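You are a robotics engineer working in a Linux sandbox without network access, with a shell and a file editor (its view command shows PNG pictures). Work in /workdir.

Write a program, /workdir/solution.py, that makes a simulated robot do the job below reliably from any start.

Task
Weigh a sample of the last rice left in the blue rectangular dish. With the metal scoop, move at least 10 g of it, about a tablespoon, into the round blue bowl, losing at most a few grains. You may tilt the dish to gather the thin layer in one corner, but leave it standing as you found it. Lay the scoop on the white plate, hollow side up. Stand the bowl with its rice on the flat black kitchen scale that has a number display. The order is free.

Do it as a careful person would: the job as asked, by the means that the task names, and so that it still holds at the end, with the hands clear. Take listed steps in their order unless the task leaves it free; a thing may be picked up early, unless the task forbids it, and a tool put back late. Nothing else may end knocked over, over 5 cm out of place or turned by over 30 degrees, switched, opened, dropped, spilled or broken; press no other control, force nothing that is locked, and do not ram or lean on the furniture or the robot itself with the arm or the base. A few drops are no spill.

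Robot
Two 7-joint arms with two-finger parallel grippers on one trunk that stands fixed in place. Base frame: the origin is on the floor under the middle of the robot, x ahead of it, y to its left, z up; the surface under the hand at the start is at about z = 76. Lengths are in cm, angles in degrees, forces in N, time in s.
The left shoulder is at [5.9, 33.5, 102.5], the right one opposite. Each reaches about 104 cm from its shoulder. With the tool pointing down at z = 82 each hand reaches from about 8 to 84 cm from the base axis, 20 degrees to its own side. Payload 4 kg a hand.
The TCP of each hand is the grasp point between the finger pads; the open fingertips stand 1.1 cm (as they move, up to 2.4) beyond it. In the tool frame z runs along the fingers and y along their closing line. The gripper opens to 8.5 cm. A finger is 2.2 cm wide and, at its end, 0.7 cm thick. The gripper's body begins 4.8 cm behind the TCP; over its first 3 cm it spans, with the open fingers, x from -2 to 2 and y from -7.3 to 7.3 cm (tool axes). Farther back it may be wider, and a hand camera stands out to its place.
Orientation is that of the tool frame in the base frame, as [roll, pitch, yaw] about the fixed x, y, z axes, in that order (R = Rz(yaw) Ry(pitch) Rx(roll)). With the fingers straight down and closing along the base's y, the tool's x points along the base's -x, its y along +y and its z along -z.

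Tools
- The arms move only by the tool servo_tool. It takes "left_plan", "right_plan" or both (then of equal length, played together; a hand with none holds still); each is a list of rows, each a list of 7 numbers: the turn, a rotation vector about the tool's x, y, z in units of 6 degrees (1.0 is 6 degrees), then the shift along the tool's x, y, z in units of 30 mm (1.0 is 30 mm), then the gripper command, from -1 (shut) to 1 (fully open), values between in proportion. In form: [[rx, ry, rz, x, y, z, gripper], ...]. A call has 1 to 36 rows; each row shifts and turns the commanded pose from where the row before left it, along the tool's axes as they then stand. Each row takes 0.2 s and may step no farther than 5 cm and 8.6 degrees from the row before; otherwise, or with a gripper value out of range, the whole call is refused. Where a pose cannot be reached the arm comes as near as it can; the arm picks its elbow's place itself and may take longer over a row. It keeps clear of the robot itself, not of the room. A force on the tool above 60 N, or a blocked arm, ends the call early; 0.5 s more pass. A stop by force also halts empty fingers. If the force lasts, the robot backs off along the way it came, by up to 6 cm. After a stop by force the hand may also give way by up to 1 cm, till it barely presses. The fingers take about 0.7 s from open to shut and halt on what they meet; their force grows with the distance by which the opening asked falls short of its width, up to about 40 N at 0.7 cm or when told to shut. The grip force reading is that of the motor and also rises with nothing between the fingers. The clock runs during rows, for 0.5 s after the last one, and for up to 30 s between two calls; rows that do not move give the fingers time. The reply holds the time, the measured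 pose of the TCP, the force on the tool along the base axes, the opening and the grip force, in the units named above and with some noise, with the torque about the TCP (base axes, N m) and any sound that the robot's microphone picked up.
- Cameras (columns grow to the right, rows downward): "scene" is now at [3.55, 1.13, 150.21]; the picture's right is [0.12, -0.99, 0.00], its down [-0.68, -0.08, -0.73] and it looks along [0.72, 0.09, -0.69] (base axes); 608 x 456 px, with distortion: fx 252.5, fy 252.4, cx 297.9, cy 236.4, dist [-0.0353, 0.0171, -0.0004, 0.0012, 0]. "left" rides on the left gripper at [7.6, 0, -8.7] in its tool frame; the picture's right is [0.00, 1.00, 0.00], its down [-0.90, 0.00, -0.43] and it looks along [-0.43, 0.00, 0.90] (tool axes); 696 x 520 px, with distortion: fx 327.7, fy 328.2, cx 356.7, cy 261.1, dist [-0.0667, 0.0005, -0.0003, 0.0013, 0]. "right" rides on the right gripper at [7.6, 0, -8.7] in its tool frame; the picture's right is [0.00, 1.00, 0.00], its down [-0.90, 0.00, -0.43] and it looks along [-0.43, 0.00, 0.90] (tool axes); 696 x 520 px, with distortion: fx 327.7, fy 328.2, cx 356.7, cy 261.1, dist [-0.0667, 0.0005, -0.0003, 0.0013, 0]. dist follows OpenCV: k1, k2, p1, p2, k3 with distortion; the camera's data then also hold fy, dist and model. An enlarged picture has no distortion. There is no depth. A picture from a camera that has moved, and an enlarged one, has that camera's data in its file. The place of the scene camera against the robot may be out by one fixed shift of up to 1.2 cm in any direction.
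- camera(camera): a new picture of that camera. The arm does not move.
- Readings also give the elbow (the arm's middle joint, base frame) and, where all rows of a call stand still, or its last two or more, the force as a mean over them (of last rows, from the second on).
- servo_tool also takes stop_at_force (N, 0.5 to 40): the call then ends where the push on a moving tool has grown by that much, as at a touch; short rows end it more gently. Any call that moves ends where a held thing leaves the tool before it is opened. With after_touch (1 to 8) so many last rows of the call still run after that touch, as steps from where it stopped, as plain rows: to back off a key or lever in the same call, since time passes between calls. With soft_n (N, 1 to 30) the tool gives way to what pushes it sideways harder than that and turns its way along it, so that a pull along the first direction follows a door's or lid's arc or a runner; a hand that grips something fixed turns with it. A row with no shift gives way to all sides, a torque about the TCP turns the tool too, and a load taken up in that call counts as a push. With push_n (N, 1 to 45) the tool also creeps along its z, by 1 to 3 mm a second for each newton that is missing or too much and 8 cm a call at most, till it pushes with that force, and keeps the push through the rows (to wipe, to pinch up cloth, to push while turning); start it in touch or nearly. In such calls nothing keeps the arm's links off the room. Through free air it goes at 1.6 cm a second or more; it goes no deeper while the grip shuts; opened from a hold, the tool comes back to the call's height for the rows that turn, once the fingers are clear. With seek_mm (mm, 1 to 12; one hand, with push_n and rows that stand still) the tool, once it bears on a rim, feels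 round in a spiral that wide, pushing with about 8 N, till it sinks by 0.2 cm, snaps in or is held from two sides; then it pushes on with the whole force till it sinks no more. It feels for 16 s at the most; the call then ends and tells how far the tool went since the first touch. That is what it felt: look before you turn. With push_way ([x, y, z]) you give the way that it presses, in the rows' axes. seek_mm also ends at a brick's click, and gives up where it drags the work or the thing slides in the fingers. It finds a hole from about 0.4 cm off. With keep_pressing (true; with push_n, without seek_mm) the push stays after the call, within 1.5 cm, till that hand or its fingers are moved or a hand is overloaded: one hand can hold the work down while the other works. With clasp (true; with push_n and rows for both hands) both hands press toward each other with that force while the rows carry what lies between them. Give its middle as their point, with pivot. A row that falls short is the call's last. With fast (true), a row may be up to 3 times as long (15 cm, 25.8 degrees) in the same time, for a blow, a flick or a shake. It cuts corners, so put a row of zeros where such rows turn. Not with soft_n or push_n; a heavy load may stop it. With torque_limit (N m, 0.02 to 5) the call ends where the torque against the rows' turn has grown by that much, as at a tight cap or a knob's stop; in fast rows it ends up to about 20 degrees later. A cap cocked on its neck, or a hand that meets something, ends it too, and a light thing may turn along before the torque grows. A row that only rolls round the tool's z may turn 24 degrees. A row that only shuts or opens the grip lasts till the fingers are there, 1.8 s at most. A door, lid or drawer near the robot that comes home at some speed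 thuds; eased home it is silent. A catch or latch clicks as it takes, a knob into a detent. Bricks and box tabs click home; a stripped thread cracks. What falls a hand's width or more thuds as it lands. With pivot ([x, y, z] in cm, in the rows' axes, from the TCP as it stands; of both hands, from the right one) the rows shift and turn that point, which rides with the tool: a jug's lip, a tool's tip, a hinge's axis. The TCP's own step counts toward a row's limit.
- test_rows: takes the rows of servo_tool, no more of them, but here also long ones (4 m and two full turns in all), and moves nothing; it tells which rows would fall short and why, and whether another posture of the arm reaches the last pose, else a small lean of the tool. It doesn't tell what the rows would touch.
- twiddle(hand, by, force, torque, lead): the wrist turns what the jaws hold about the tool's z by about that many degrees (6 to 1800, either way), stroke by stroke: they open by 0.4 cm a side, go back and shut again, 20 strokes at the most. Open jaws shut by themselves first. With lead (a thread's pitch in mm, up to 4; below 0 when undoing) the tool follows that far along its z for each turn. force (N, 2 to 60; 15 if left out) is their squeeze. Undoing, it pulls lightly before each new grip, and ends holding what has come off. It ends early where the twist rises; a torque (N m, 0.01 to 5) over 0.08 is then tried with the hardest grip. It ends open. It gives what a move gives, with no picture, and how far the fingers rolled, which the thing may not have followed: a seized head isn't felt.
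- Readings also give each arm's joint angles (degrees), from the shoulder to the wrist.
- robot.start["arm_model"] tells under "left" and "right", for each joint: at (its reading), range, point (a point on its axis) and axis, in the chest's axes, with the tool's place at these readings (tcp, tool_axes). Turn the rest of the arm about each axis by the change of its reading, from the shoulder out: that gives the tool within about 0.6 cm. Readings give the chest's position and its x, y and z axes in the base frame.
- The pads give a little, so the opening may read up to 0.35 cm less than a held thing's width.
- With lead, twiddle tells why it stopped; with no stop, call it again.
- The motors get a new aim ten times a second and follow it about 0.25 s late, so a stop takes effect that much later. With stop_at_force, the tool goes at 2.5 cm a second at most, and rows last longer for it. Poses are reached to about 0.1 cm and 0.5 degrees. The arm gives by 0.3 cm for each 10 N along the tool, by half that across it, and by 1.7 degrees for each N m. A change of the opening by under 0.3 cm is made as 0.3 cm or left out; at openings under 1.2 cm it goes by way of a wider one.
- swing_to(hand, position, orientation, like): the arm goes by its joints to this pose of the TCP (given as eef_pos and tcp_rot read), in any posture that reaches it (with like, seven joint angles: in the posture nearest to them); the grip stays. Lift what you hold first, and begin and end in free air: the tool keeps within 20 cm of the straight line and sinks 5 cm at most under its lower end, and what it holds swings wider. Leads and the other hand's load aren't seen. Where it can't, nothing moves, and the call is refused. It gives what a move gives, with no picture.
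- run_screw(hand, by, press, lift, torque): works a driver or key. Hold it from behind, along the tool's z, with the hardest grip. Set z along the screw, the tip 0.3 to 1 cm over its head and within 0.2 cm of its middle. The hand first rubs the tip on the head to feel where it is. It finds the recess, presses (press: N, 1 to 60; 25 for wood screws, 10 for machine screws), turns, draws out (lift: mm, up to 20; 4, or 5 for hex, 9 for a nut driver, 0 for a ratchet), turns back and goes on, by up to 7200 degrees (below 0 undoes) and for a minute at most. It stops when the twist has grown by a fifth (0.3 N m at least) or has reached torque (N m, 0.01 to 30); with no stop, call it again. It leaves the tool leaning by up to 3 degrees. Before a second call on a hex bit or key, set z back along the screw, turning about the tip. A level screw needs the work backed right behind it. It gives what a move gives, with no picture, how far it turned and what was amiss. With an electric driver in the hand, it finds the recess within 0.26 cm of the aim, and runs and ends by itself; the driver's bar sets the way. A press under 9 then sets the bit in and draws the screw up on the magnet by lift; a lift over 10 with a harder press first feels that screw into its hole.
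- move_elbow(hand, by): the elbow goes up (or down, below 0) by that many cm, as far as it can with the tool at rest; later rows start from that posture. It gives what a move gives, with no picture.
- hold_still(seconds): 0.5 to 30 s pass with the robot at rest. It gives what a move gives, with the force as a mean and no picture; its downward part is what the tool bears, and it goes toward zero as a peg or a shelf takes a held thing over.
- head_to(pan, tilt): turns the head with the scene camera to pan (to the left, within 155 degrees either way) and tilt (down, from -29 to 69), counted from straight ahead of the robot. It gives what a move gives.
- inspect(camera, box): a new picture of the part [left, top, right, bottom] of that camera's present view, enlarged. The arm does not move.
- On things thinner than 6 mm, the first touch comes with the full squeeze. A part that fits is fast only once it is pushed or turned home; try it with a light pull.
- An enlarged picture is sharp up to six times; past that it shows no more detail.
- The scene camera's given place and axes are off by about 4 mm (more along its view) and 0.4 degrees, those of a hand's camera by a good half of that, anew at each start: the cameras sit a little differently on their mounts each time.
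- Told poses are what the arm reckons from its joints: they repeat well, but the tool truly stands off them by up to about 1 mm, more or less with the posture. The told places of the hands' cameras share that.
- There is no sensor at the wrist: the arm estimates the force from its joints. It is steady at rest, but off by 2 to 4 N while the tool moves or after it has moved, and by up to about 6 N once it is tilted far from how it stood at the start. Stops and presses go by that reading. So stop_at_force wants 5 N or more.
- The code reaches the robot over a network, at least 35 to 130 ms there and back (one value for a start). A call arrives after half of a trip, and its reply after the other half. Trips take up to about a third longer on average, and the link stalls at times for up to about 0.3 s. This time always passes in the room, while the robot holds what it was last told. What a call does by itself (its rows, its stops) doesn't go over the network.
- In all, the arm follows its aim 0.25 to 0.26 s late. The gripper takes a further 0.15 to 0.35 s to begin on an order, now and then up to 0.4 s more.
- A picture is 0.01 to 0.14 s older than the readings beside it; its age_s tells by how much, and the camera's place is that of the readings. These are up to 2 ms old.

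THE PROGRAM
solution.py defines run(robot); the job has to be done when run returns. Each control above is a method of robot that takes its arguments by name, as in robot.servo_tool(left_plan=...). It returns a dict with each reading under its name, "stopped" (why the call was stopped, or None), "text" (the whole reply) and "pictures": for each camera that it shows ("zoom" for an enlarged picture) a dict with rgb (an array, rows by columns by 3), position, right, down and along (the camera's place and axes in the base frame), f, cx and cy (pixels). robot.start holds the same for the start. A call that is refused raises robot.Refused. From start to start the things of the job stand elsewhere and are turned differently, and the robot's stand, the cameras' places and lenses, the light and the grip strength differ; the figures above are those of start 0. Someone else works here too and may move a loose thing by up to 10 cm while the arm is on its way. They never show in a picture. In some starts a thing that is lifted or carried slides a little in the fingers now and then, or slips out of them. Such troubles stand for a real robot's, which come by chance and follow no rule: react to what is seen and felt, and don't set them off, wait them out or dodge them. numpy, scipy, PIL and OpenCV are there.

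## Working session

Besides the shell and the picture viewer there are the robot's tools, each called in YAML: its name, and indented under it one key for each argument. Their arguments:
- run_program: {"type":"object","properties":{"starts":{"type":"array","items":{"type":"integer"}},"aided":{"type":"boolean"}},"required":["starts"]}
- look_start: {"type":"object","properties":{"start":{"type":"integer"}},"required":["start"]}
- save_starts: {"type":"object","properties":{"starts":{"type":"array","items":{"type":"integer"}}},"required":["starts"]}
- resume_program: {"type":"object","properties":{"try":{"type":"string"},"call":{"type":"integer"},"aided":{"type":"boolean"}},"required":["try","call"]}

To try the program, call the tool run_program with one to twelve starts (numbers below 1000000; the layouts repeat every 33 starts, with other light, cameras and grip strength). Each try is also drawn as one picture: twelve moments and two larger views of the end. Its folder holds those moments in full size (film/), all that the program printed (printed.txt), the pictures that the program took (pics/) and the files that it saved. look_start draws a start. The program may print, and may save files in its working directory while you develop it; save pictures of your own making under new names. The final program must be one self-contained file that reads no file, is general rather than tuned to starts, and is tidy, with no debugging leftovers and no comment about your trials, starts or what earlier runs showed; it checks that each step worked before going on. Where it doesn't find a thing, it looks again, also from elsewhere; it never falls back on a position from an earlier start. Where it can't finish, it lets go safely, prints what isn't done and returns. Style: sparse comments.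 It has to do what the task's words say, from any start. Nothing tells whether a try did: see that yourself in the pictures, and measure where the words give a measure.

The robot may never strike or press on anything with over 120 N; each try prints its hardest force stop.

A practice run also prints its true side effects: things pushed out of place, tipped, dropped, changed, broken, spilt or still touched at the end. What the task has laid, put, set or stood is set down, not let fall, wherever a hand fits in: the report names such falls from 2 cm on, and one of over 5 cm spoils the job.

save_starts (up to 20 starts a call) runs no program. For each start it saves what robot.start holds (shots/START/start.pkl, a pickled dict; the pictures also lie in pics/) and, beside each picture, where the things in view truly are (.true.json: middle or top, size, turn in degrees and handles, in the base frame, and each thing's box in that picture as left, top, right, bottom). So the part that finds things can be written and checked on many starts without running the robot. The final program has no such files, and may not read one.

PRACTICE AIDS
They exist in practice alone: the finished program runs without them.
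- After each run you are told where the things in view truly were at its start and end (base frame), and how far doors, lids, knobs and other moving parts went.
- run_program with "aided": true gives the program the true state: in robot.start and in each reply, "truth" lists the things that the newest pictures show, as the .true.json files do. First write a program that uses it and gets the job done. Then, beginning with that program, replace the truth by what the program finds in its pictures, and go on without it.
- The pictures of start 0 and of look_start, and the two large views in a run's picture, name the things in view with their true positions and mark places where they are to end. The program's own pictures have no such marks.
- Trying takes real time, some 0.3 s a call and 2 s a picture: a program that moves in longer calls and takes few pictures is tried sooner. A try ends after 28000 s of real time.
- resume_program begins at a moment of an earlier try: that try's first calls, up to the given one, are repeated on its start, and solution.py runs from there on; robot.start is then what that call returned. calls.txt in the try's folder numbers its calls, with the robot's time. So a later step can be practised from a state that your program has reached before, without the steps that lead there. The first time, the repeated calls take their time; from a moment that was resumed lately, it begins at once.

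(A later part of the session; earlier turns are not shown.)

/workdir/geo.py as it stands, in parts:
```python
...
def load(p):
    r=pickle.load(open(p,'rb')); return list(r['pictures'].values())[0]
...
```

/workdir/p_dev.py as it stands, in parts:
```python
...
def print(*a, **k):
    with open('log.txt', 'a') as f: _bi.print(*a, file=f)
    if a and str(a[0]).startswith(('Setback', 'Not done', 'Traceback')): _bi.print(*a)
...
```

View /workdir/v/a.png

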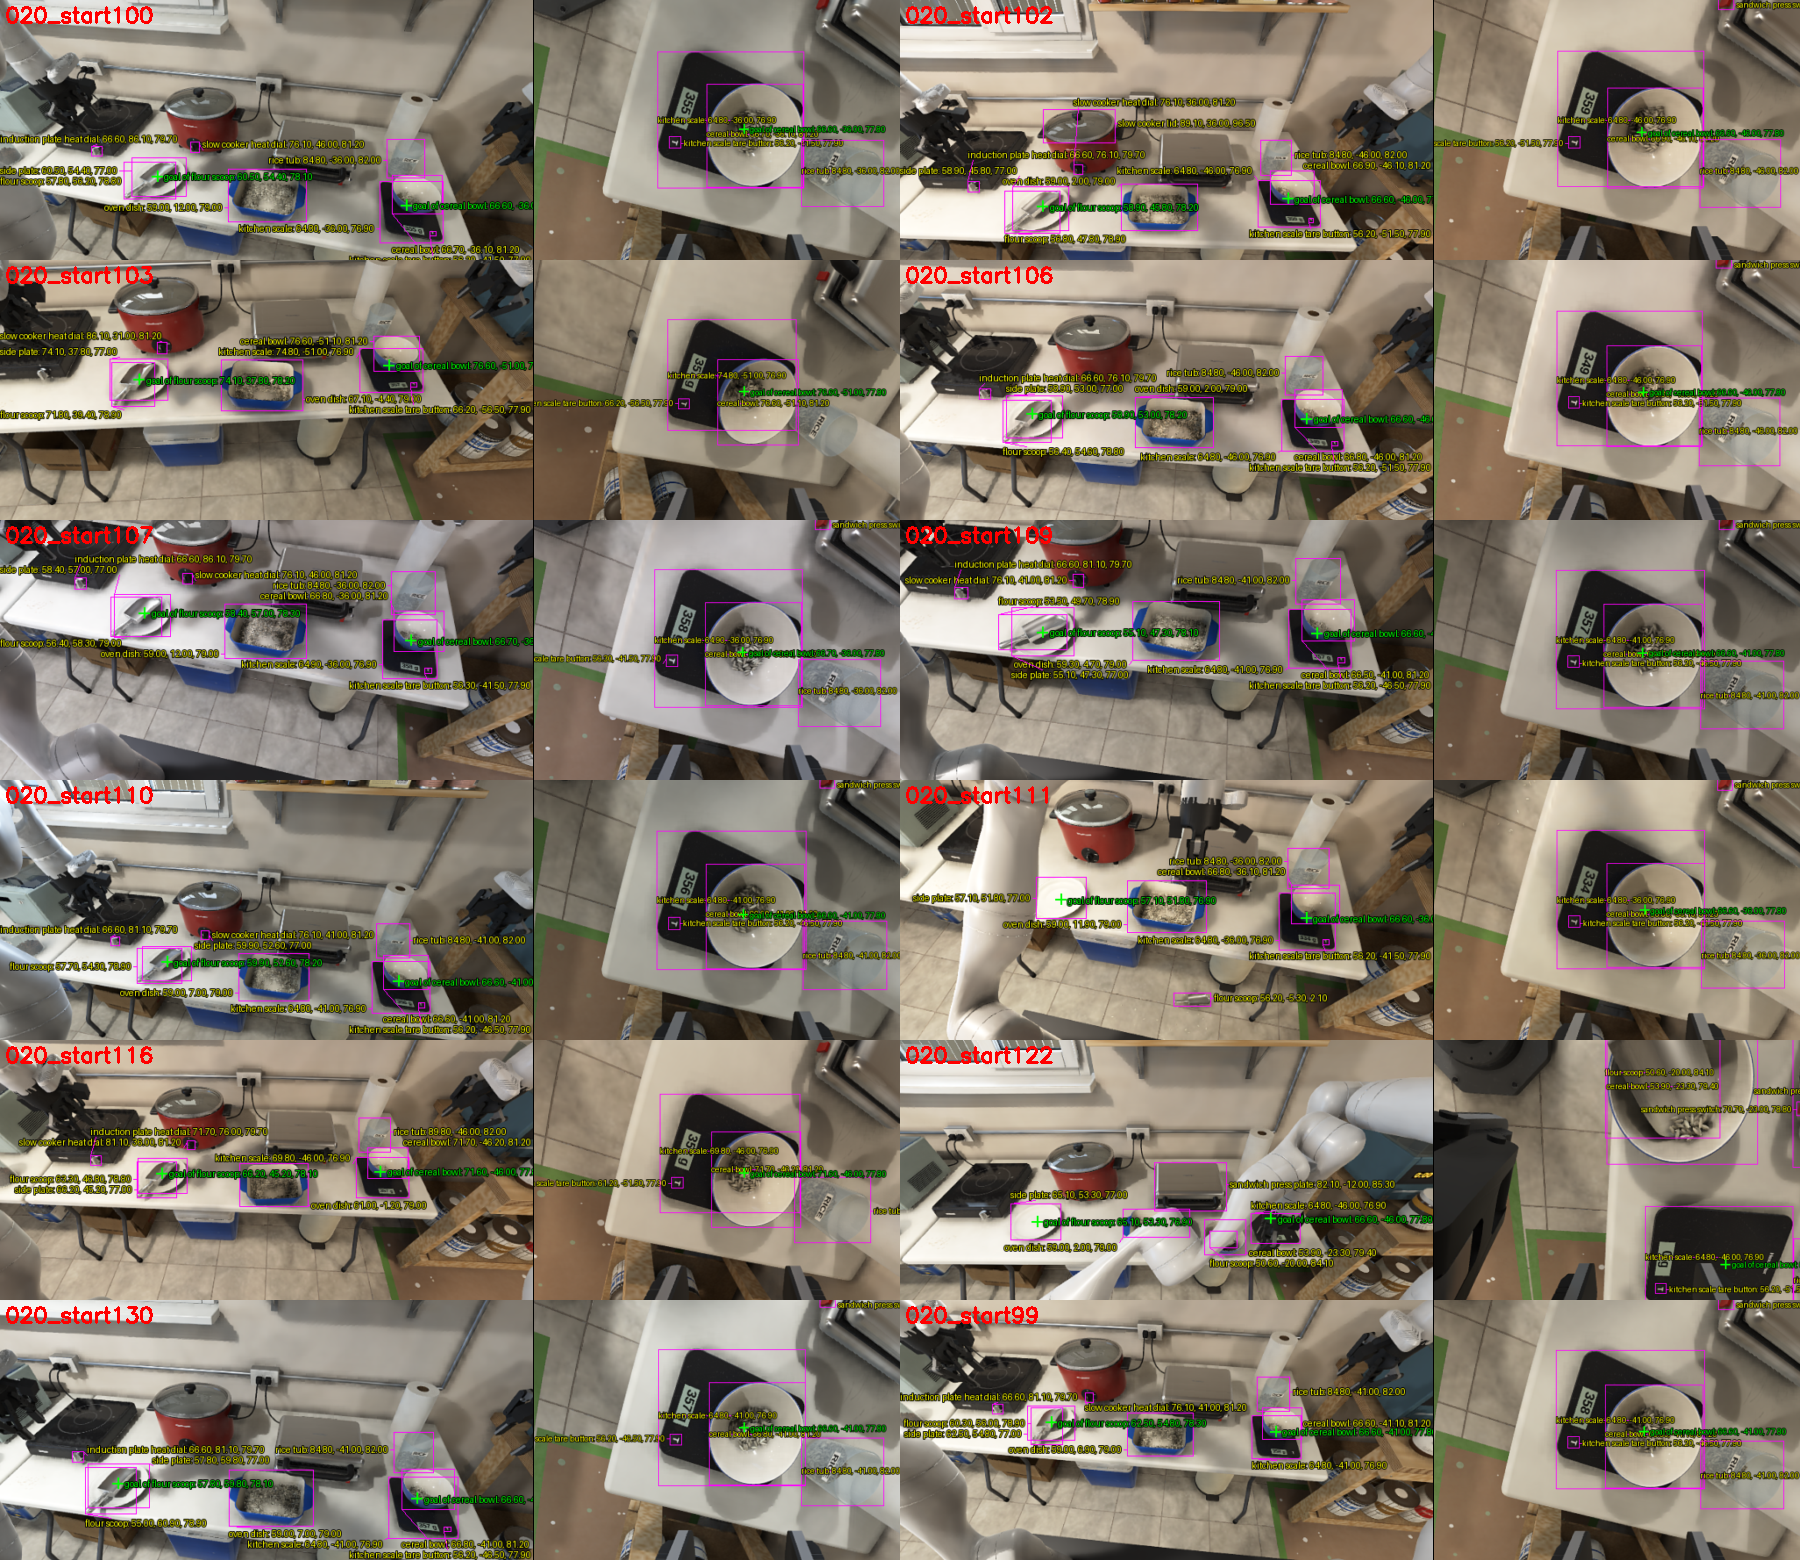

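```bash
cd /workdir && cat treg.py && cat summ.py && grep -v '^    spot' runs/020_start122/log.txt | cut -c1-220 | sed -n 1,90p
```

```text
from tsee import *
import glob,re,os
np.set_printoptions(precision=1,suppress=True,linewidth=200)
def campose(p):
    T=np.eye(4); T[:3,:3]=np.c_[p['right'],p['down'],p['along']]; T[:3,3]=p['position']; return T
def views(run,hand=None):
    d=(glob.glob('/workdir/runs/%s_*'%run) or glob.glob('/workdir/runs/%s_start%s'%tuple(run.split(':'))))[0]; st=pickle.load(open(d+'/start.pkl','rb')) if os.path.exists(d+'/start.pkl') else None
    st=st or pickle.load(open('/workdir/shots/%s/start.pkl'%d.split('start')[-1],'rb'))
    last=st; who={int(m[1]):m[2] for m in re.finditer(r'^#(\d+) (\S+) \{',open(d+('/log.txt' if os.path.exists(d+'/log.txt') else '/printed.txt')).read(),re.M)}
    for f in sorted(glob.glob(d+'/[cs][0-9][0-9][0-9].pkl'),key=lambda f:f[-7:]):
        r=pickle.load(open(f,'rb'))
        if 'left_opening' in r: last=r
        if not r.get('pictures'): continue
        h=list(r['pictures'])[0]
        if h not in('left','right') or hand and h!=hand: continue
        p=r['pictures'][h]; v=View(p); v.tool=campose(p)@inv(inv(rpose(st,h))@campose(st['pictures'][h])); v.op=last[h+'_opening']; hide_fingers(v,v.tool,v.op)
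        v.n=int(f[-7:-4]); v.who=who.get(v.n,''); v.hand=h; v.T=truth(r) if r.get('truth') else {}
        yield v
def held_err(f,T):
    t=T.get('flour scoop')
    if not t: return np.zeros(6)
    c=apply(f.pose@inv(LYING[0]),[[2.25,0.45,2.07],[-4.35,0.4,2.5]]); return np.r_[c[0]-t['centre'],c[1]-t['handles'][0]]
import sys,glob,re
for d in sorted(glob.glob('/workdir/runs/%s_*'%sys.argv[1]),key=lambda d:int(d.split('start')[-1])):
    L=open(d+'/log.txt').read().splitlines(); out=[]; n=0
    held=[float(l.split()[1]) for l in L if l.startswith('    held ')]
    gr=[l.split()[1] for l in L if l.startswith('    grain') and float(l.split()[1])>1.5]
    for i,l in enumerate(L):
        m=re.match(r'#(\d+) ',l)
        if m: n=m[1]
        if re.match(r'    spot .* False',l): out.append('#%s %s/%s'%(n,l.split()[1],re.search(r'\d\.\d\d',L[i-1])[0]))
        if 'Setback' in l or 'REFUSED' in l or 'Traceback' in l: out.append('#%s %s'%(n,l[:60]))
        m=re.search(r' F \[(.*?)\]',l)
        if m and max(abs(float(v)) for v in m[1].split(','))>8: out.append('#%s F %s'%(n,m[1]))
        m=re.match(r'    held \S+ \[(.*?)\] \[(.*?)\]',l)
        if m and (max(abs(float(v)) for v in m[1].split())>0.6 or max(abs(float(v)) for v in m[2].split())>6): out.append('#%s slip %s | %s'%(n,' '.join(m[1].split()),' '.join(m[2].split())))
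        if 'heard' in l or 'sound' in l: out.append('#%s SOUND'%n)
    print(d.split('/')[-1],'held min',min(held or [0]),'grain',' '.join(gr),'\n     ','; '.join(out))
#1 t=2.8 swing_to left [-3.3, 32.4, -3.8, 49.5, 0.1, 96.1, 170.5]
#2 t=7.1 swing_to right [7.3, 31.1, -2.9, 51.6, -0.5, 93.8, 170.7]
#3 survey {'camera': 'left'}
#4 survey {'camera': 'right'}
    find sandwich press handle 1.00 seen 1.00 [ 65.66 -11.36] -0 
    find dish 0.92 seen 1.00 [59.16  2.02] 91 ('err', array([0.16, 0.02]), 90.0, 0)
    find scale 1.00 seen 1.00 [ 64.39 -45.9 ] 0 ('err', array([-0.41,  0.1 ]), -90.0, 0)
    find bowl 0.98 seen 1.00 [ 53.42 -23.04] 0 ('err', array([-0.48,  0.26]), 1.0, 0)
    find scoop 0.89 seen 1.00 [60.41 21.14] 4 ('err', array([ 0.41, -0.86]), -180.0, 0)
    find plate 0.89 seen 1.00 [65.23 52.93] 0 ('err', array([ 0.13, -0.37]), -1.0, 0)
#5 t=14.8 close_on_scoop left rows=25 [55.16, 20.85, 83.5] F [-0.1, -0.7, 0.4] op 4.92 0.2 [54, 46, 35, 138, -10, -41, -31] 
#5 t=14.8 close_on_scoop right rows=25 [47.8, -43.52, 110.33] F [0.2, 0.4, -0.2] op 8.51 0.1 [-30, 21, 7, 78, -32, 94, 152] 
#6 close_on_scoop {'camera': 'left'}
    find scoop 0.87 seen 0.84 [60.01 21.75] 0 ('err', array([ 0.01, -0.25]), -180.0, 0)
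#7 t=18.9  left rows=4 [54.77, 21.71, 78.65] F [0.1, 0.2, -0.7] op 4.92 0.1 [47, 55, 30, 140, -6, -55, -33] 
#8 t=20.7 close_on_scoop/set_fingers left rows=1 [54.77, 21.71, 78.64] F [-0.2, 0.3, -0.8] op 2.04 22.0 [47, 55, 30, 140, -6, -55, -33] 
#9 look_past_scoop {'camera': 'left'}
    held 0.87 [0.23 0.06 0.1 ] [3.2 2.3 1. ] lip [71.32 21.58 75.5 ] ('err', array([ 0.26, -0.16, -0.12]), array([ 0.18, -0.1 ,  0.17]), [60.0, 22.0, 78.1])
    grain 0.0
#10 t=22.9  left rows=5 [54.92, 21.72, 91.7] F [0.0, -0.5, -1.2] op 2.04 22.2 [56, 28, 42, 138, -3, -29, -22] 
#11 t=26.5  left rows=15 [58.5, 16.12, 97.6] F [-0.9, 0.4, 0.2] op 2.04 21.5 [-3, 31, -10, 85, -26, 58, 104] 
#12 look_past_scoop {'camera': 'left'}
    held 0.94 [ 0.    0.01 -0.17] [-1.3 -1.5  0.1] lip [58.86  2.05 88.22] ('err', array([-0.01, -0.19, -0.22]), array([ 0.05, -0.17, -0.09]), [58.8, 11.5, 95.0])
    grain 0.0
    find dish 0.74 seen 0.53 [59.21  1.93] 90 ('err', array([ 0.21, -0.07]), 90.0, 0)
#13 t=28.4  left rows=3 [58.5, 15.28, 92.15] F [-1.7, 0.8, -0.1] op 2.04 22.8 [13, 34, -1, 83, -8, 54, 87] 
#14 t=33.4  left rows=22 [58.57, 9.7, 86.09] F [-0.9, 0.6, -1.6] op 2.0 22.4 [-15, 48, -30, 94, -34, 36, 119] 
#15 t=35.2  left rows=6 [58.57, 10.32, 93.54] F [-0.1, 0.6, -1.7] op 2.0 22.5 [-15, 40, -29, 91, -32, 45, 112] 
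#16 look_past_scoop {'camera': 'left'}
    held 0.78 [-0.31  0.01  0.24] [-1.7  5.9  1.2] lip [58.97 -4.74 86.67] ('err', array([-0.03, -0.02,  0.2 ]), array([ 0.01, -0.11,  0.55]), [58.9, 5.4, 91.6])
    grain 5.6
#17 t=38.3  left rows=10 [54.61, -8.51, 93.29] F [-0.6, 0.8, -0.3] op 2.0 23.0 [0, 46, -35, 89, -37, 33, 110] 
#18 look_past_scoop {'camera': 'left'}
    held 0.91 [ 0.21  0.03 -0.22] [ 1.2 -0.8 -0.1] lip [ 53.35 -24.48  88.11] ('err', array([-0.04, -0.24,  0.02]), array([ 0.01, -0.2 ,  0.15]), [54.4, -13.6, 91.9])
    grain 7.7
#19 watch_bowl/enlarge {'camera': 'right', 'box': [207, 39, 526, 276]}
    find bowl 0.82 seen 0.72 [ 54.04 -22.7 ] 0 ('err', array([0.14, 0.6 ]), 1.0, 0)
#20 t=44.6  left rows=23 [54.24, -17.63, 96.07] F [-2.4, 0.1, 0.0] op 2.0 22.0 [34, 48, 12, 66, -60, 66, -69] 
#21 t=47.0  left rows=9 [54.8, -10.54, 95.37] F [-1.7, -0.4, -1.0] op 2.0 21.6 [11, 57, -4, 81, -82, 76, -29] 
#22 look_past_scoop {'camera': 'left'}
    held 0.83 [-0.19  0.16 -0.63] [4.4 9.3 0. ] lip [ 53.02 -25.91  88.62] ('err', array([ 0.02, -0.25,  0.03]), array([-0.09, -0.09,  0.  ]), [54.0, -15.3, 93.1])
    grain 0.0
#23 t=49.3  left rows=5 [54.43, -17.09, 103.87] F [-0.6, 0.6, -0.6] op 2.0 21.9 [48, 46, 39, 56, -64, 81, -85] 
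#24 t=55.3  left rows=26 [56.16, 15.63, 98.18] F [-0.9, 0.3, -0.2] op 1.78 23.3 [7, 32, 17, 90, -53, 72, 125] 
#25 look_past_scoop {'camera': 'left'}
    held 0.85 [ 0.2   0.02 -0.51] [-8.  -4.2  1.3] lip [56.53  1.55 88.49] ('err', array([ 0.01, -0.28, -0.32]), array([ 0.16, -0.23, -0.34]), [56.6, 11.4, 94.9])
    grain 0.7
    find dish 0.81 seen 0.63 [59.19  1.87] 90 ('err', array([ 0.19, -0.13]), 90.0, 0)
#26 t=57.2  left rows=3 [55.87, 14.6, 92.92] F [-0.6, 1.0, -0.4] op 1.78 22.7 [24, 30, 22, 93, -36, 56, 117] 
#27 t=62.2  left rows=22 [55.91, 9.56, 87.08] F [-0.3, 0.7, -1.3] op 1.63 22.8 [0, 45, 1, 101, -72, 58, 157] 
#28 t=64.0  left rows=6 [55.81, 10.23, 94.61] F [-0.8, 1.3, -0.3] op 1.63 22.9 [0, 37, 2, 99, -66, 63, 146] 
#29 look_past_scoop {'camera': 'left'}
    held 0.74 [ 0.11 -0.06 -0.12] [-1.4  3.   1.1] lip [56.5  -5.41 87.15] ('err', array([-0.02, -0.21, -0.02]), array([ 0.01, -0.17, -0.04]), [56.4, 5.2, 91.7])
    grain 5.6
#30 t=67.1  left rows=10 [54.87, -7.92, 94.62] F [-1.9, 1.1, -0.8] op 1.59 22.0 [15, 41, -3, 92, -73, 52, 141] 
#31 look_past_scoop {'camera': 'left'}
    held 0.86 [ 0.32  0.09 -0.41] [-1.6 -0.1  0.2] lip [ 54.43 -24.12  87.51] ('err', array([-0.07, -0.33, -0.06]), array([-0.04, -0.21, -0.28]), [55.2, -13.2, 91.6])
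    grain 9.9
#32 watch_bowl/enlarge {'camera': 'right', 'box': [213, 39, 529, 276]}
    find bowl 0.87 seen 0.71 [ 53.98 -22.68] 0 ('err', array([0.08, 0.62]), 1.0, 0)
#33 t=71.2  left rows=23 [50.84, -13.62, 95.42] F [-2.0, 1.0, 0.9] op 0.0 19.1 [47, 40, 26, 79, -56, 60, 10] stopped in row 15 (left hand): the held thing left the tool; the commanded pose is now the measured one
   TEXT clock: 71.2 | left_eef_pos: [50.84, -13.62, 95.42] | left_tcp_rot: [145.9, -4.6, -9.4] | left_ft_force: [-2.0, 1.0, 0.9] | left_torque: [0.05, -0.05, 0.06] | left_opening: 0.0 | left_gripper_force: 19.1 | left_jo
Setback: a move was stopped (stopped in row 15 (left hand): the held thing left the tool; the commanded pose is now the measured one).
#34 t=72.0 regroup/set_fingers left rows=1 [50.85, -13.6, 95.41] F [-2.0, 1.3, 0.8] op 0.0 18.9 [47, 40, 26, 79, -56, 60, 10] 
#35 t=74.9  left rows=11 [38.04, 0.29, 109.0] F [-0.2, -0.1, -0.1] op 4.92 0.1 [58, 0, 20, 107, -15, 43, 52] 
#36 view_from_above {'camera': 'left'}
    find scoop 0.65 seen 0.89 [ 50.45 -31.55] -85 ('err', array([ -0.15, -11.55]), 129.0, 34)
    find scoop 0.67 seen 1.00 [ 43.12 -30.67] -91 ('err', array([ -7.48, -10.67]), 129.0, 34)
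    find scoop 0.55 seen 0.72 [ 46.37 -31.7 ] -89 ('err', array([ -4.23, -11.7 ]), 129.0, 34)
    find scoop 0.54 seen 0.97 [44.77 -1.11] 89 ('err', array([-5.83, 18.89]), 129.0, 34)
    find scoop 0.63 seen 0.78 [ 41.87 -30.76] -95 ('err', array([ -8.73, -10.76]), 129.0, 34)
    find scoop 0.59 seen 0.83 [ 41.52 -27.47] -94 ('err', array([-9.08, -7.47]), 129.0, 34)
#37 t=80.8  left rows=4 [42.85, 8.98, 109.62] F [-0.9, 0.0, 0.7] op 4.92 0.0 [49, 6, 26, 94, -14, 66, 61] 
#38 view_from_above {'camera': 'left'}
    find scoop 0.54 seen 1.00 [51.6  -3.65] -103 ('err', array([ 1.  , 16.35]), 129.0, 34)
    find scoop 0.60 seen 0.27 [ 40.72 -24.19] 180 ('err', array([-9.88, -4.19]), 129.0, 34)
    find scoop 0.59 seen 0.27 [ 41.02 -21.91] -167 ('err', array([-9.58, -1.91]), 129.0, 34)
    find scoop 0.57 seen 0.49 [ 55.5  -15.31] -5 ('err', array([4.9 , 4.69]), 129.0, 34)
    find scoop 0.50 seen 0.35 [ 49.64 -19.75] 10 ('err', array([-0.96,  0.25]), 129.0, 34)
    find scoop 0.58 seen 0.27 [ 42.38 -20.42] -176 ('err', array([-8.22, -0.42]), 129.0, 34)
#39 t=86.1  left rows=4 [34.01, -5.77, 108.73] F [0.3, -0.1, 0.2] op 4.92 0.1 [59, -2, 12, 118, -27, 23, 56] 
#40 view_from_above {'camera': 'left'}
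    find scoop 0.65 seen 1.00 [ 47.77 -36.76] -82 ('err', array([ -2.83, -16.76]), 129.0, 34)
    find scoop 0.68 seen 1.00 [41.89 -5.62] -88 ('err', array([-8.71, 14.38]), 129.0, 34)
    find scoop 0.67 seen 1.00 [40.95 -5.44] -85 ('err', array([-9.65, 14.56]), 129.0, 34)
    find scoop 0.76 seen 1.00 [ 38.85 -25.87] 81 ('err', array([-11.75,  -5.87]), 129.0, 34)
    find scoop 0.65 seen 1.00 [ 48.03 -31.91] -96 ('err', array([ -2.57, -11.91]), 129.0, 34)
    find scoop 0.66 seen 1.00 [ 47.1  -28.57] -88 ('err', array([-3.5 , -8.57]), 129.0, 34)
#41 t=96.1 close_on_scoop left rows=22 [39.26, -27.01, 100.68] F [-0.5, 0.9, 1.6] op 4.92 0.2 [64, 65, 33, 2, -26, 110, -127] 
#41 t=96.1 close_on_scoop right rows=22 [48.38, -43.14, 110.31] F [-0.9, -0.9, 0.6] op 8.51 0.1 [-30, 21, 6, 78, -32, 93, 151] 
```

```bash
cd /workdir && cat > slips.py <<'EOF'
import sys,glob,pickle,re,numpy as np
from scipy.spatial.transform import Rotation as R
np.set_printoptions(precision=2,suppress=True,linewidth=200)
def tr(r):
    t=r.get('truth')
    if not t: return {}
    return {x['name']:x for x in (t['things'] if isinstance(t,dict) else t)}
for run in sys.argv[1:]:
  for d in sorted(glob.glob('/workdir/runs/%s*'%run.replace(':','_start')),key=lambda d:int(d.split('start')[-1])):
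    print(d.split('/')[-1]); last=None; prev=None
    for f in sorted(glob.glob(d+'/[cs][0-9][0-9][0-9].pkl'),key=lambda f:f[-7:]):
        r=pickle.load(open(f,'rb'))
        if 'left_opening' in r: last=r
        t=tr(r).get('flour scoop')
        if last is None or not t or not (0.9<last['left_opening']<2.8): prev=None; continue
        M=R.from_euler('xyz',last['left_tcp_rot'],degrees=True).as_matrix(); p=np.array(last['left_eef_pos'])
        c=(np.array(t['centre'])-p)@M; h=(np.array(t['handles'][0])-p)@M
        a=(c-h)/np.linalg.norm(c-h)
        ang=np.degrees(np.arctan2(a[0],a[2]))
        cur=np.r_[h,ang,last['left_opening']]
        if prev is None or np.abs(cur-prev)[[0,2]].max()>0.15 or abs(cur[3]-prev[3])>1.5 or abs(cur[4]-prev[4])>0.03:
            print('  ',f[-8:-4],'t=%.0f'%last['clock'],'h',h,'ang %.0f'%ang,'op',last['left_opening'],last['left_gripper_force'],'z %.0f'%p[2]); prev=cur
EOF
python3 slips.py 020 | head -150
```

```text
020_start99
   s008 t=19 h [-0.83 -0.   -0.92] ang 35 op 2.05 24.0 z 79
   s014 t=32 h [-0.92  0.01 -0.92] ang 29 op 2.05 24.8 z 86
   s017 t=37 h [-0.89  0.08 -0.9 ] ang 27 op 2.05 23.8 z 93
   s020 t=42 h [-0.9 -0.  -0.9] ang 26 op 2.0 23.9 z 96
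   s027 t=59 h [-0.92 -0.04 -0.97] ang 28 op 2.0 24.2 z 86
   s041 t=88 h [-0.94 -0.02 -0.99] ang 26 op 2.0 23.8 z 82
   s042 t=89 h [-0.93  0.02 -0.94] ang 29 op 1.95 24.0 z 80
020_start100
   s013 t=36 h [-2.8   0.01  0.31] ang 87 op 1.75 31.6 z 79
   s024 t=59 h [-0.89 -0.01 -0.91] ang 34 op 1.99 31.3 z 79
020_start102
   s008 t=19 h [-0.96 -0.05 -0.93] ang 35 op 1.97 36.2 z 79
   s020 t=42 h [-0.81 -0.02 -0.96] ang 35 op 1.97 36.0 z 96
   c040 t=83 h [-1.03  0.08 -0.98] ang 35 op 1.97 36.0 z 89
020_start103
   s008 t=32 h [-0.88 -0.04 -0.91] ang 35 op 2.04 34.2 z 79
   s042 t=107 h [-0.95 -0.01 -0.9 ] ang 37 op 2.04 35.0 z 80
020_start106
   s008 t=20 h [-0.96  0.03 -0.93] ang 35 op 2.04 28.2 z 79
   s011 t=25 h [-0.88  0.01 -0.88] ang 35 op 2.0 28.3 z 98
   s014 t=32 h [-1.01  0.   -0.93] ang 32 op 1.96 28.4 z 86
   s017 t=37 h [-1.06  0.05 -0.99] ang 30 op 1.96 28.6 z 94
   s020 t=43 h [-1.18 -0.05 -0.97] ang 32 op 1.93 28.2 z 96
   s024 t=53 h [-1.27  0.03 -1.22] ang 32 op 1.88 28.4 z 98
   s028 t=62 h [-1.09  0.04 -1.39] ang 29 op 1.88 28.1 z 94
020_start107
   s008 t=20 h [-0.75 -0.06 -0.81] ang 38 op 2.05 20.6 z 79
   s010 t=22 h [-1.   -0.01 -0.81] ang 21 op 2.0 20.5 z 92
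   s011 t=25 h [-0.99  0.06 -0.72] ang 21 op 2.05 19.6 z 98
   s016 t=34 h [-0.99 -0.03 -0.7 ] ang 19 op 2.05 20.1 z 87
   s022 t=45 h [-1.15  0.09 -0.8 ] ang 21 op 2.05 19.7 z 96
   s025 t=50 h [-1.15  0.01 -0.82] ang 24 op 2.0 20.1 z 104
   s026 t=55 h [-1.07 -0.04 -1.14] ang 21 op 1.92 20.4 z 98
   s035 t=73 h [-1.46  0.06 -1.34] ang 19 op 1.84 21.0 z 96
   s038 t=78 h [-1.54  0.03 -1.35] ang 18 op 1.81 20.4 z 104
   s039 t=83 h [-1.51 -0.02 -0.6 ] ang 12 op 1.59 21.4 z 97
   s043 t=89 h [-2.12 -0.04 -0.45] ang 24 op 1.59 21.1 z 83
   s044 t=91 h [-2.45 -0.1  -0.32] ang 31 op 1.59 20.8 z 81
020_start109
   s008 t=20 h [-0.66 -0.04 -0.38] ang 37 op 2.2 36.0 z 79
   s011 t=25 h [-0.64  0.11 -0.42] ang 36 op 2.2 36.1 z 98
   s020 t=42 h [-0.49 -0.06 -0.44] ang 36 op 2.16 36.1 z 97
   s023 t=46 h [-0.49 -0.04 -0.47] ang 42 op 2.16 36.0 z 105
   c029 t=60 h [-0.64  0.07 -0.38] ang 43 op 2.16 35.9 z 93
   s033 t=68 h [-0.49 -0.1  -0.46] ang 43 op 2.16 36.0 z 97
   s039 t=81 h [-0.65  0.03 -0.41] ang 43 op 2.16 36.3 z 110
   s044 t=92 h [-0.64  0.07 -0.47] ang 45 op 2.16 36.0 z 86
   s050 t=102 h [-0.46 -0.07 -0.51] ang 44 op 2.16 35.5 z 97
020_start110
   s008 t=19 h [-0.84 -0.02 -0.89] ang 35 op 2.03 29.3 z 79
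   s033 t=68 h [-0.97 -0.01 -0.88] ang 32 op 1.95 28.9 z 96
   s037 t=78 h [-1.18 -0.   -1.34] ang 29 op 1.89 29.9 z 96
020_start111
   s008 t=18 h [-0.93  0.05 -0.77] ang 38 op 2.03 19.9 z 79
   s010 t=20 h [-0.82  0.03 -0.78] ang 36 op 2.03 20.0 z 92
   s014 t=30 h [-1.25  0.07 -0.85] ang 23 op 1.87 20.9 z 86
   s015 t=32 h [-1.32  0.03 -0.83] ang 18 op 1.76 20.9 z 93
   s017 t=36 h [-1.34 -0.03 -0.8 ] ang 18 op 1.73 21.1 z 94
   s028 t=49 h [-1.62 -0.03 -0.24] ang 16 op 1.64 21.6 z 98
020_start116
   s008 t=18 h [-0.94 -0.   -1.1 ] ang 34 op 1.96 21.5 z 79
   s014 t=30 h [-1.12 -0.03 -1.17] ang 28 op 1.96 21.4 z 86
   s017 t=35 h [-1.06 -0.04 -1.18] ang 25 op 1.93 21.6 z 93
   s055 t=119 h [-1.09 -0.02 -1.23] ang 27 op 1.93 21.3 z 110
020_start122
   s008 t=21 h [-0.89 -0.09 -0.91] ang 35 op 2.04 22.0 z 79
   s014 t=33 h [-0.96  0.02 -0.88] ang 30 op 2.0 22.4 z 86
   s020 t=45 h [-1.04  0.03 -0.85] ang 20 op 2.0 22.0 z 96
   s024 t=55 h [-1.51  0.06 -0.8 ] ang 23 op 1.78 23.3 z 98
   s027 t=62 h [-1.63  0.03 -0.44] ang 20 op 1.63 22.8 z 87
   s030 t=67 h [-1.67 -0.05 -0.16] ang 18 op 1.59 22.0 z 95
020_start130
   s008 t=16 h [-2.44 -0.03  0.36] ang 88 op 1.71 41.8 z 79
   s019 t=37 h [-1.05 -0.   -0.9 ] ang 34 op 1.95 42.1 z 79
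   s021 t=39 h [-1.12 -0.   -0.91] ang 29 op 1.92 41.7 z 92
   s022 t=41 h [-1.6  -0.01 -0.81] ang 30 op 1.77 41.6 z 98
   c023 t=41 h [-1.42 -0.03 -0.71] ang 30 op 1.77 41.6 z 98
   s026 t=50 h [-1.75 -0.03 -0.68] ang 31 op 1.71 41.5 z 94
   s035 t=70 h [-2.08 -0.02 -0.25] ang 33 op 1.59 41.7 z 98
   s050 t=102 h [-1.92 -0.03  0.05] ang 22 op 1.53 41.3 z 91
   s055 t=109 h [-2.18 -0.07  0.16] ang 29 op 1.53 41.3 z 81
```

```bash
cd /workdir && ls runs && ls runs/004* | head -30; python3 slips.py 019 018 017 016 015 014 013 012 011 010 | head -220
```

```text
003_start6
004_start6
005_start11
005_start7
005_start8
006_start7
007_start7
008_start7
009_start7
010_start7
011_start7
012_start7
013_start7
014_start5
015_start12
016_start1
017_start4
018_start2
018_start32
018_start9
019_start69
019_start71
019_start72
019_start81
019_start83
019_start84
019_start88
019_start89
019_start90
019_start93
019_start96
019_start97
020_start100
020_start102
020_start103
020_start106
020_start107
020_start109
020_start110
020_start111
020_start116
020_start122
020_start130
020_start99
at.pkl
calls.txt
di_top.pkl
di_topz.pkl
di_topzz.pkl
film
film.png
held.pkl
lifted.pkl
pics
pre.pkl
printed.txt
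r_scoop.pkl
s_bowl.pkl
s_dish.pkl
s_scoop_a.pkl
s_scoop_b.pkl
s_scoop_c.pkl
shut.pkl
solution.py
019_start69
019_start71
   s008 t=14 h [-2.28 -0.07  0.41] ang 88 op 1.72 40.7 z 79
   s011 t=21 h [-2.29  0.13  0.35] ang 86 op 1.72 41.0 z 88
   s019 t=35 h [-0.68  0.1  -0.86] ang 35 op 2.04 40.1 z 78
   s028 t=50 h [-0.77  0.13 -0.83] ang 36 op 2.04 40.3 z 93
   c040 t=74 h [-0.75  0.13 -0.84] ang 38 op 2.04 39.7 z 93
   s053 t=99 h [-0.77  0.13 -0.83] ang 40 op 2.04 39.7 z 80
019_start72
   s008 t=18 h [-1.09 -0.02 -0.95] ang 35 op 1.95 31.6 z 79
   s027 t=56 h [-1.1   0.02 -1.  ] ang 30 op 1.92 32.1 z 86
   s039 t=80 h [-1.09 -0.07 -1.03] ang 28 op 1.92 31.6 z 90
   s042 t=83 h [-1.1  -0.03 -1.02] ang 30 op 1.92 30.8 z 80
019_start81
   s008 t=18 h [-0.82 -0.06 -1.01] ang 35 op 1.99 22.8 z 79
   s014 t=30 h [-0.92  0.04 -0.95] ang 25 op 1.99 22.0 z 86
   s040 t=83 h [-0.97 -0.03 -1.02] ang 25 op 1.96 21.9 z 86
019_start83
019_start84
   s009 t=21 h [-2.65 -0.05  0.14] ang 87 op 1.77 31.8 z 79
   s018 t=45 h [-2.21  0.07  0.27] ang 87 op 1.77 31.6 z 79
   s034 t=78 h [-0.59  0.   -0.4 ] ang 34 op 2.17 30.9 z 79
   s043 t=96 h [-0.88 -0.05 -0.92] ang 35 op 2.01 31.1 z 79
   s045 t=99 h [-0.98  0.01 -0.88] ang 35 op 1.95 31.2 z 92
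   c047 t=101 h [-1.01  0.04 -0.91] ang 33 op 1.95 31.0 z 98
   s049 t=108 h [-1.31  0.02 -1.26] ang 33 op 1.89 31.3 z 86
   s052 t=113 h [-1.15 -0.05 -1.32] ang 29 op 1.89 31.6 z 93
019_start88
   s008 t=18 h [-1.01  0.02 -0.92] ang 37 op 1.95 21.4 z 79
   s010 t=20 h [-1.36  0.01 -0.88] ang 14 op 1.79 21.8 z 92
   s017 t=32 h [-1.84 -0.08 -0.58] ang 24 op 1.69 22.2 z 81
   s018 t=34 h [-2.44  0.06 -0.34] ang 38 op 1.69 21.8 z 80
   s024 t=43 h [-0.82  0.01 -0.93] ang 35 op 2.03 21.0 z 79
   s027 t=48 h [-0.86 -0.08 -0.88] ang 28 op 2.0 21.9 z 98
   s030 t=54 h [-0.96 -0.1  -0.87] ang 21 op 2.0 21.3 z 86
   c038 t=67 h [-1.15  0.04 -0.8 ] ang 22 op 2.0 21.4 z 95
   s040 t=74 h [-0.9  -0.06 -0.86] ang 21 op 2.0 20.1 z 98
   s049 t=91 h [-1.14  0.02 -0.86] ang 21 op 2.0 21.4 z 96
   s057 t=110 h [-0.94  0.08 -0.81] ang 21 op 2.0 21.0 z 82
   s058 t=112 h [-0.98  0.02 -0.78] ang 24 op 2.0 21.3 z 80
019_start89
019_start90
   s008 t=15 h [-2.69  0.    0.34] ang 87 op 1.76 42.4 z 79
   s019 t=35 h [-1.16 -0.06 -1.25] ang 35 op 1.97 42.9 z 79
   s028 t=49 h [-1.11 -0.04 -1.14] ang 35 op 1.97 43.0 z 79
   s031 t=54 h [-1.02 -0.08 -1.11] ang 35 op 1.92 42.8 z 98
   s040 t=70 h [-1.01  0.08 -1.27] ang 32 op 1.89 42.0 z 96
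   s041 t=72 h [-1.18  0.07 -1.26] ang 35 op 1.89 42.9 z 95
   s044 t=79 h [-1.4  -0.12 -1.19] ang 35 op 1.89 42.0 z 97
   s053 t=97 h [-1.06  0.09 -1.29] ang 32 op 1.84 42.9 z 96
019_start93
   s008 t=17 h [-0.73 -0.04 -0.84] ang 35 op 2.07 25.2 z 79
   s020 t=40 h [-0.79 -0.   -0.79] ang 32 op 2.04 25.0 z 96
   s024 t=51 h [-0.82  0.06 -0.88] ang 26 op 2.01 25.3 z 97
   s037 t=80 h [-1.06  0.02 -1.01] ang 24 op 1.96 25.1 z 97
   s039 t=84 h [-1.3   0.02 -1.33] ang 18 op 1.89 24.7 z 90
   s041 t=86 h [-1.81 -0.04 -1.19] ang 21 op 1.68 25.7 z 82
   s042 t=88 h [-2.27 -0.05 -0.8 ] ang 29 op 1.68 25.7 z 81
019_start96
   s008 t=18 h [-0.91 -0.03 -1.01] ang 35 op 2.0 43.4 z 79
   s011 t=22 h [-0.94 -0.   -1.03] ang 34 op 1.96 43.3 z 98
   s021 t=42 h [-0.97  0.02 -1.04] ang 36 op 1.96 42.9 z 96
   s024 t=49 h [-1.07  0.01 -1.34] ang 33 op 1.84 42.9 z 98
019_start97
018_start2
   s008 t=19 h [-2.46 -0.03  0.27] ang 87 op 1.72 23.0 z 79
   s009 t=20 h [-2.41  0.    0.19] ang 86 op 1.72 22.7 z 88
   s019 t=41 h [-0.97  0.03 -1.09] ang 35 op 2.0 22.1 z 79
   s025 t=52 h [-0.98 -0.01 -1.09] ang 35 op 1.95 22.3 z 86
   s031 t=64 h [-1.08  0.06 -1.21] ang 30 op 1.92 22.2 z 96
   s041 t=85 h [-1.12  0.03 -1.29] ang 25 op 1.87 21.9 z 93
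   s053 t=108 h [-1.16 -0.01 -1.35] ang 28 op 1.87 22.7 z 80
018_start9
   s008 t=17 h [-2.62  0.    0.22] ang 87 op 1.73 36.0 z 79
   s019 t=36 h [-0.55  0.   -0.58] ang 35 op 2.16 34.2 z 79
   s060 t=116 h [-0.55 -0.03 -0.6 ] ang 35 op 2.11 35.0 z 105
018_start32
   s008 t=14 h [-2.35 -0.04  0.3 ] ang 86 op 1.72 40.2 z 79
   s019 t=35 h [-0.97 -0.03 -1.  ] ang 35 op 1.95 38.9 z 79
   s028 t=51 h [-0.99  0.01 -0.92] ang 36 op 1.95 39.7 z 93
017_start4
   s008 t=32 h [-0.92  0.03 -1.05] ang 35 op 1.99 39.1 z 79
   s027 t=75 h [-0.94 -0.02 -0.96] ang 36 op 1.96 39.2 z 86
016_start1
   s008 t=14 h [-2.37 -0.    0.26] ang 86 op 1.73 36.5 z 79
   s019 t=37 h [-0.83  0.04 -0.79] ang 36 op 2.03 36.1 z 79
015_start12
014_start5
   s007 t=11 h [-2.53 -0.05  0.3 ] ang 87 op 1.71 40.1 z 79
   s013 t=23 h [-2.49  0.01  0.18] ang 86 op 1.71 39.6 z 81
   s021 t=37 h [-1.02  0.05 -1.22] ang 35 op 1.96 39.3 z 79
   s036 t=68 h [-1.02  0.03 -1.12] ang 35 op 1.93 39.3 z 93
   s173 t=348 h [-1.03  0.02 -1.22] ang 34 op 1.93 39.3 z 97
   s193 t=386 h [-1.07  0.08 -1.16] ang 35 op 1.93 39.4 z 80
013_start7
   s007 t=11 h [-0.72  0.01 -0.76] ang 34 op 2.12 27.5 z 79
   s010 t=17 h [-0.68  0.02 -0.66] ang 34 op 2.08 27.9 z 98
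012_start7
   s007 t=11 h [-0.72  0.01 -0.76] ang 34 op 2.12 27.5 z 79
   s010 t=17 h [-0.68  0.02 -0.66] ang 34 op 2.08 27.9 z 98
   s025 t=52 h [-0.96  0.03 -0.83] ang 23 op 2.05 27.7 z 93
   s038 t=76 h [-0.87  0.1  -0.8 ] ang 25 op 2.0 28.1 z 80
011_start7
010_start7
```

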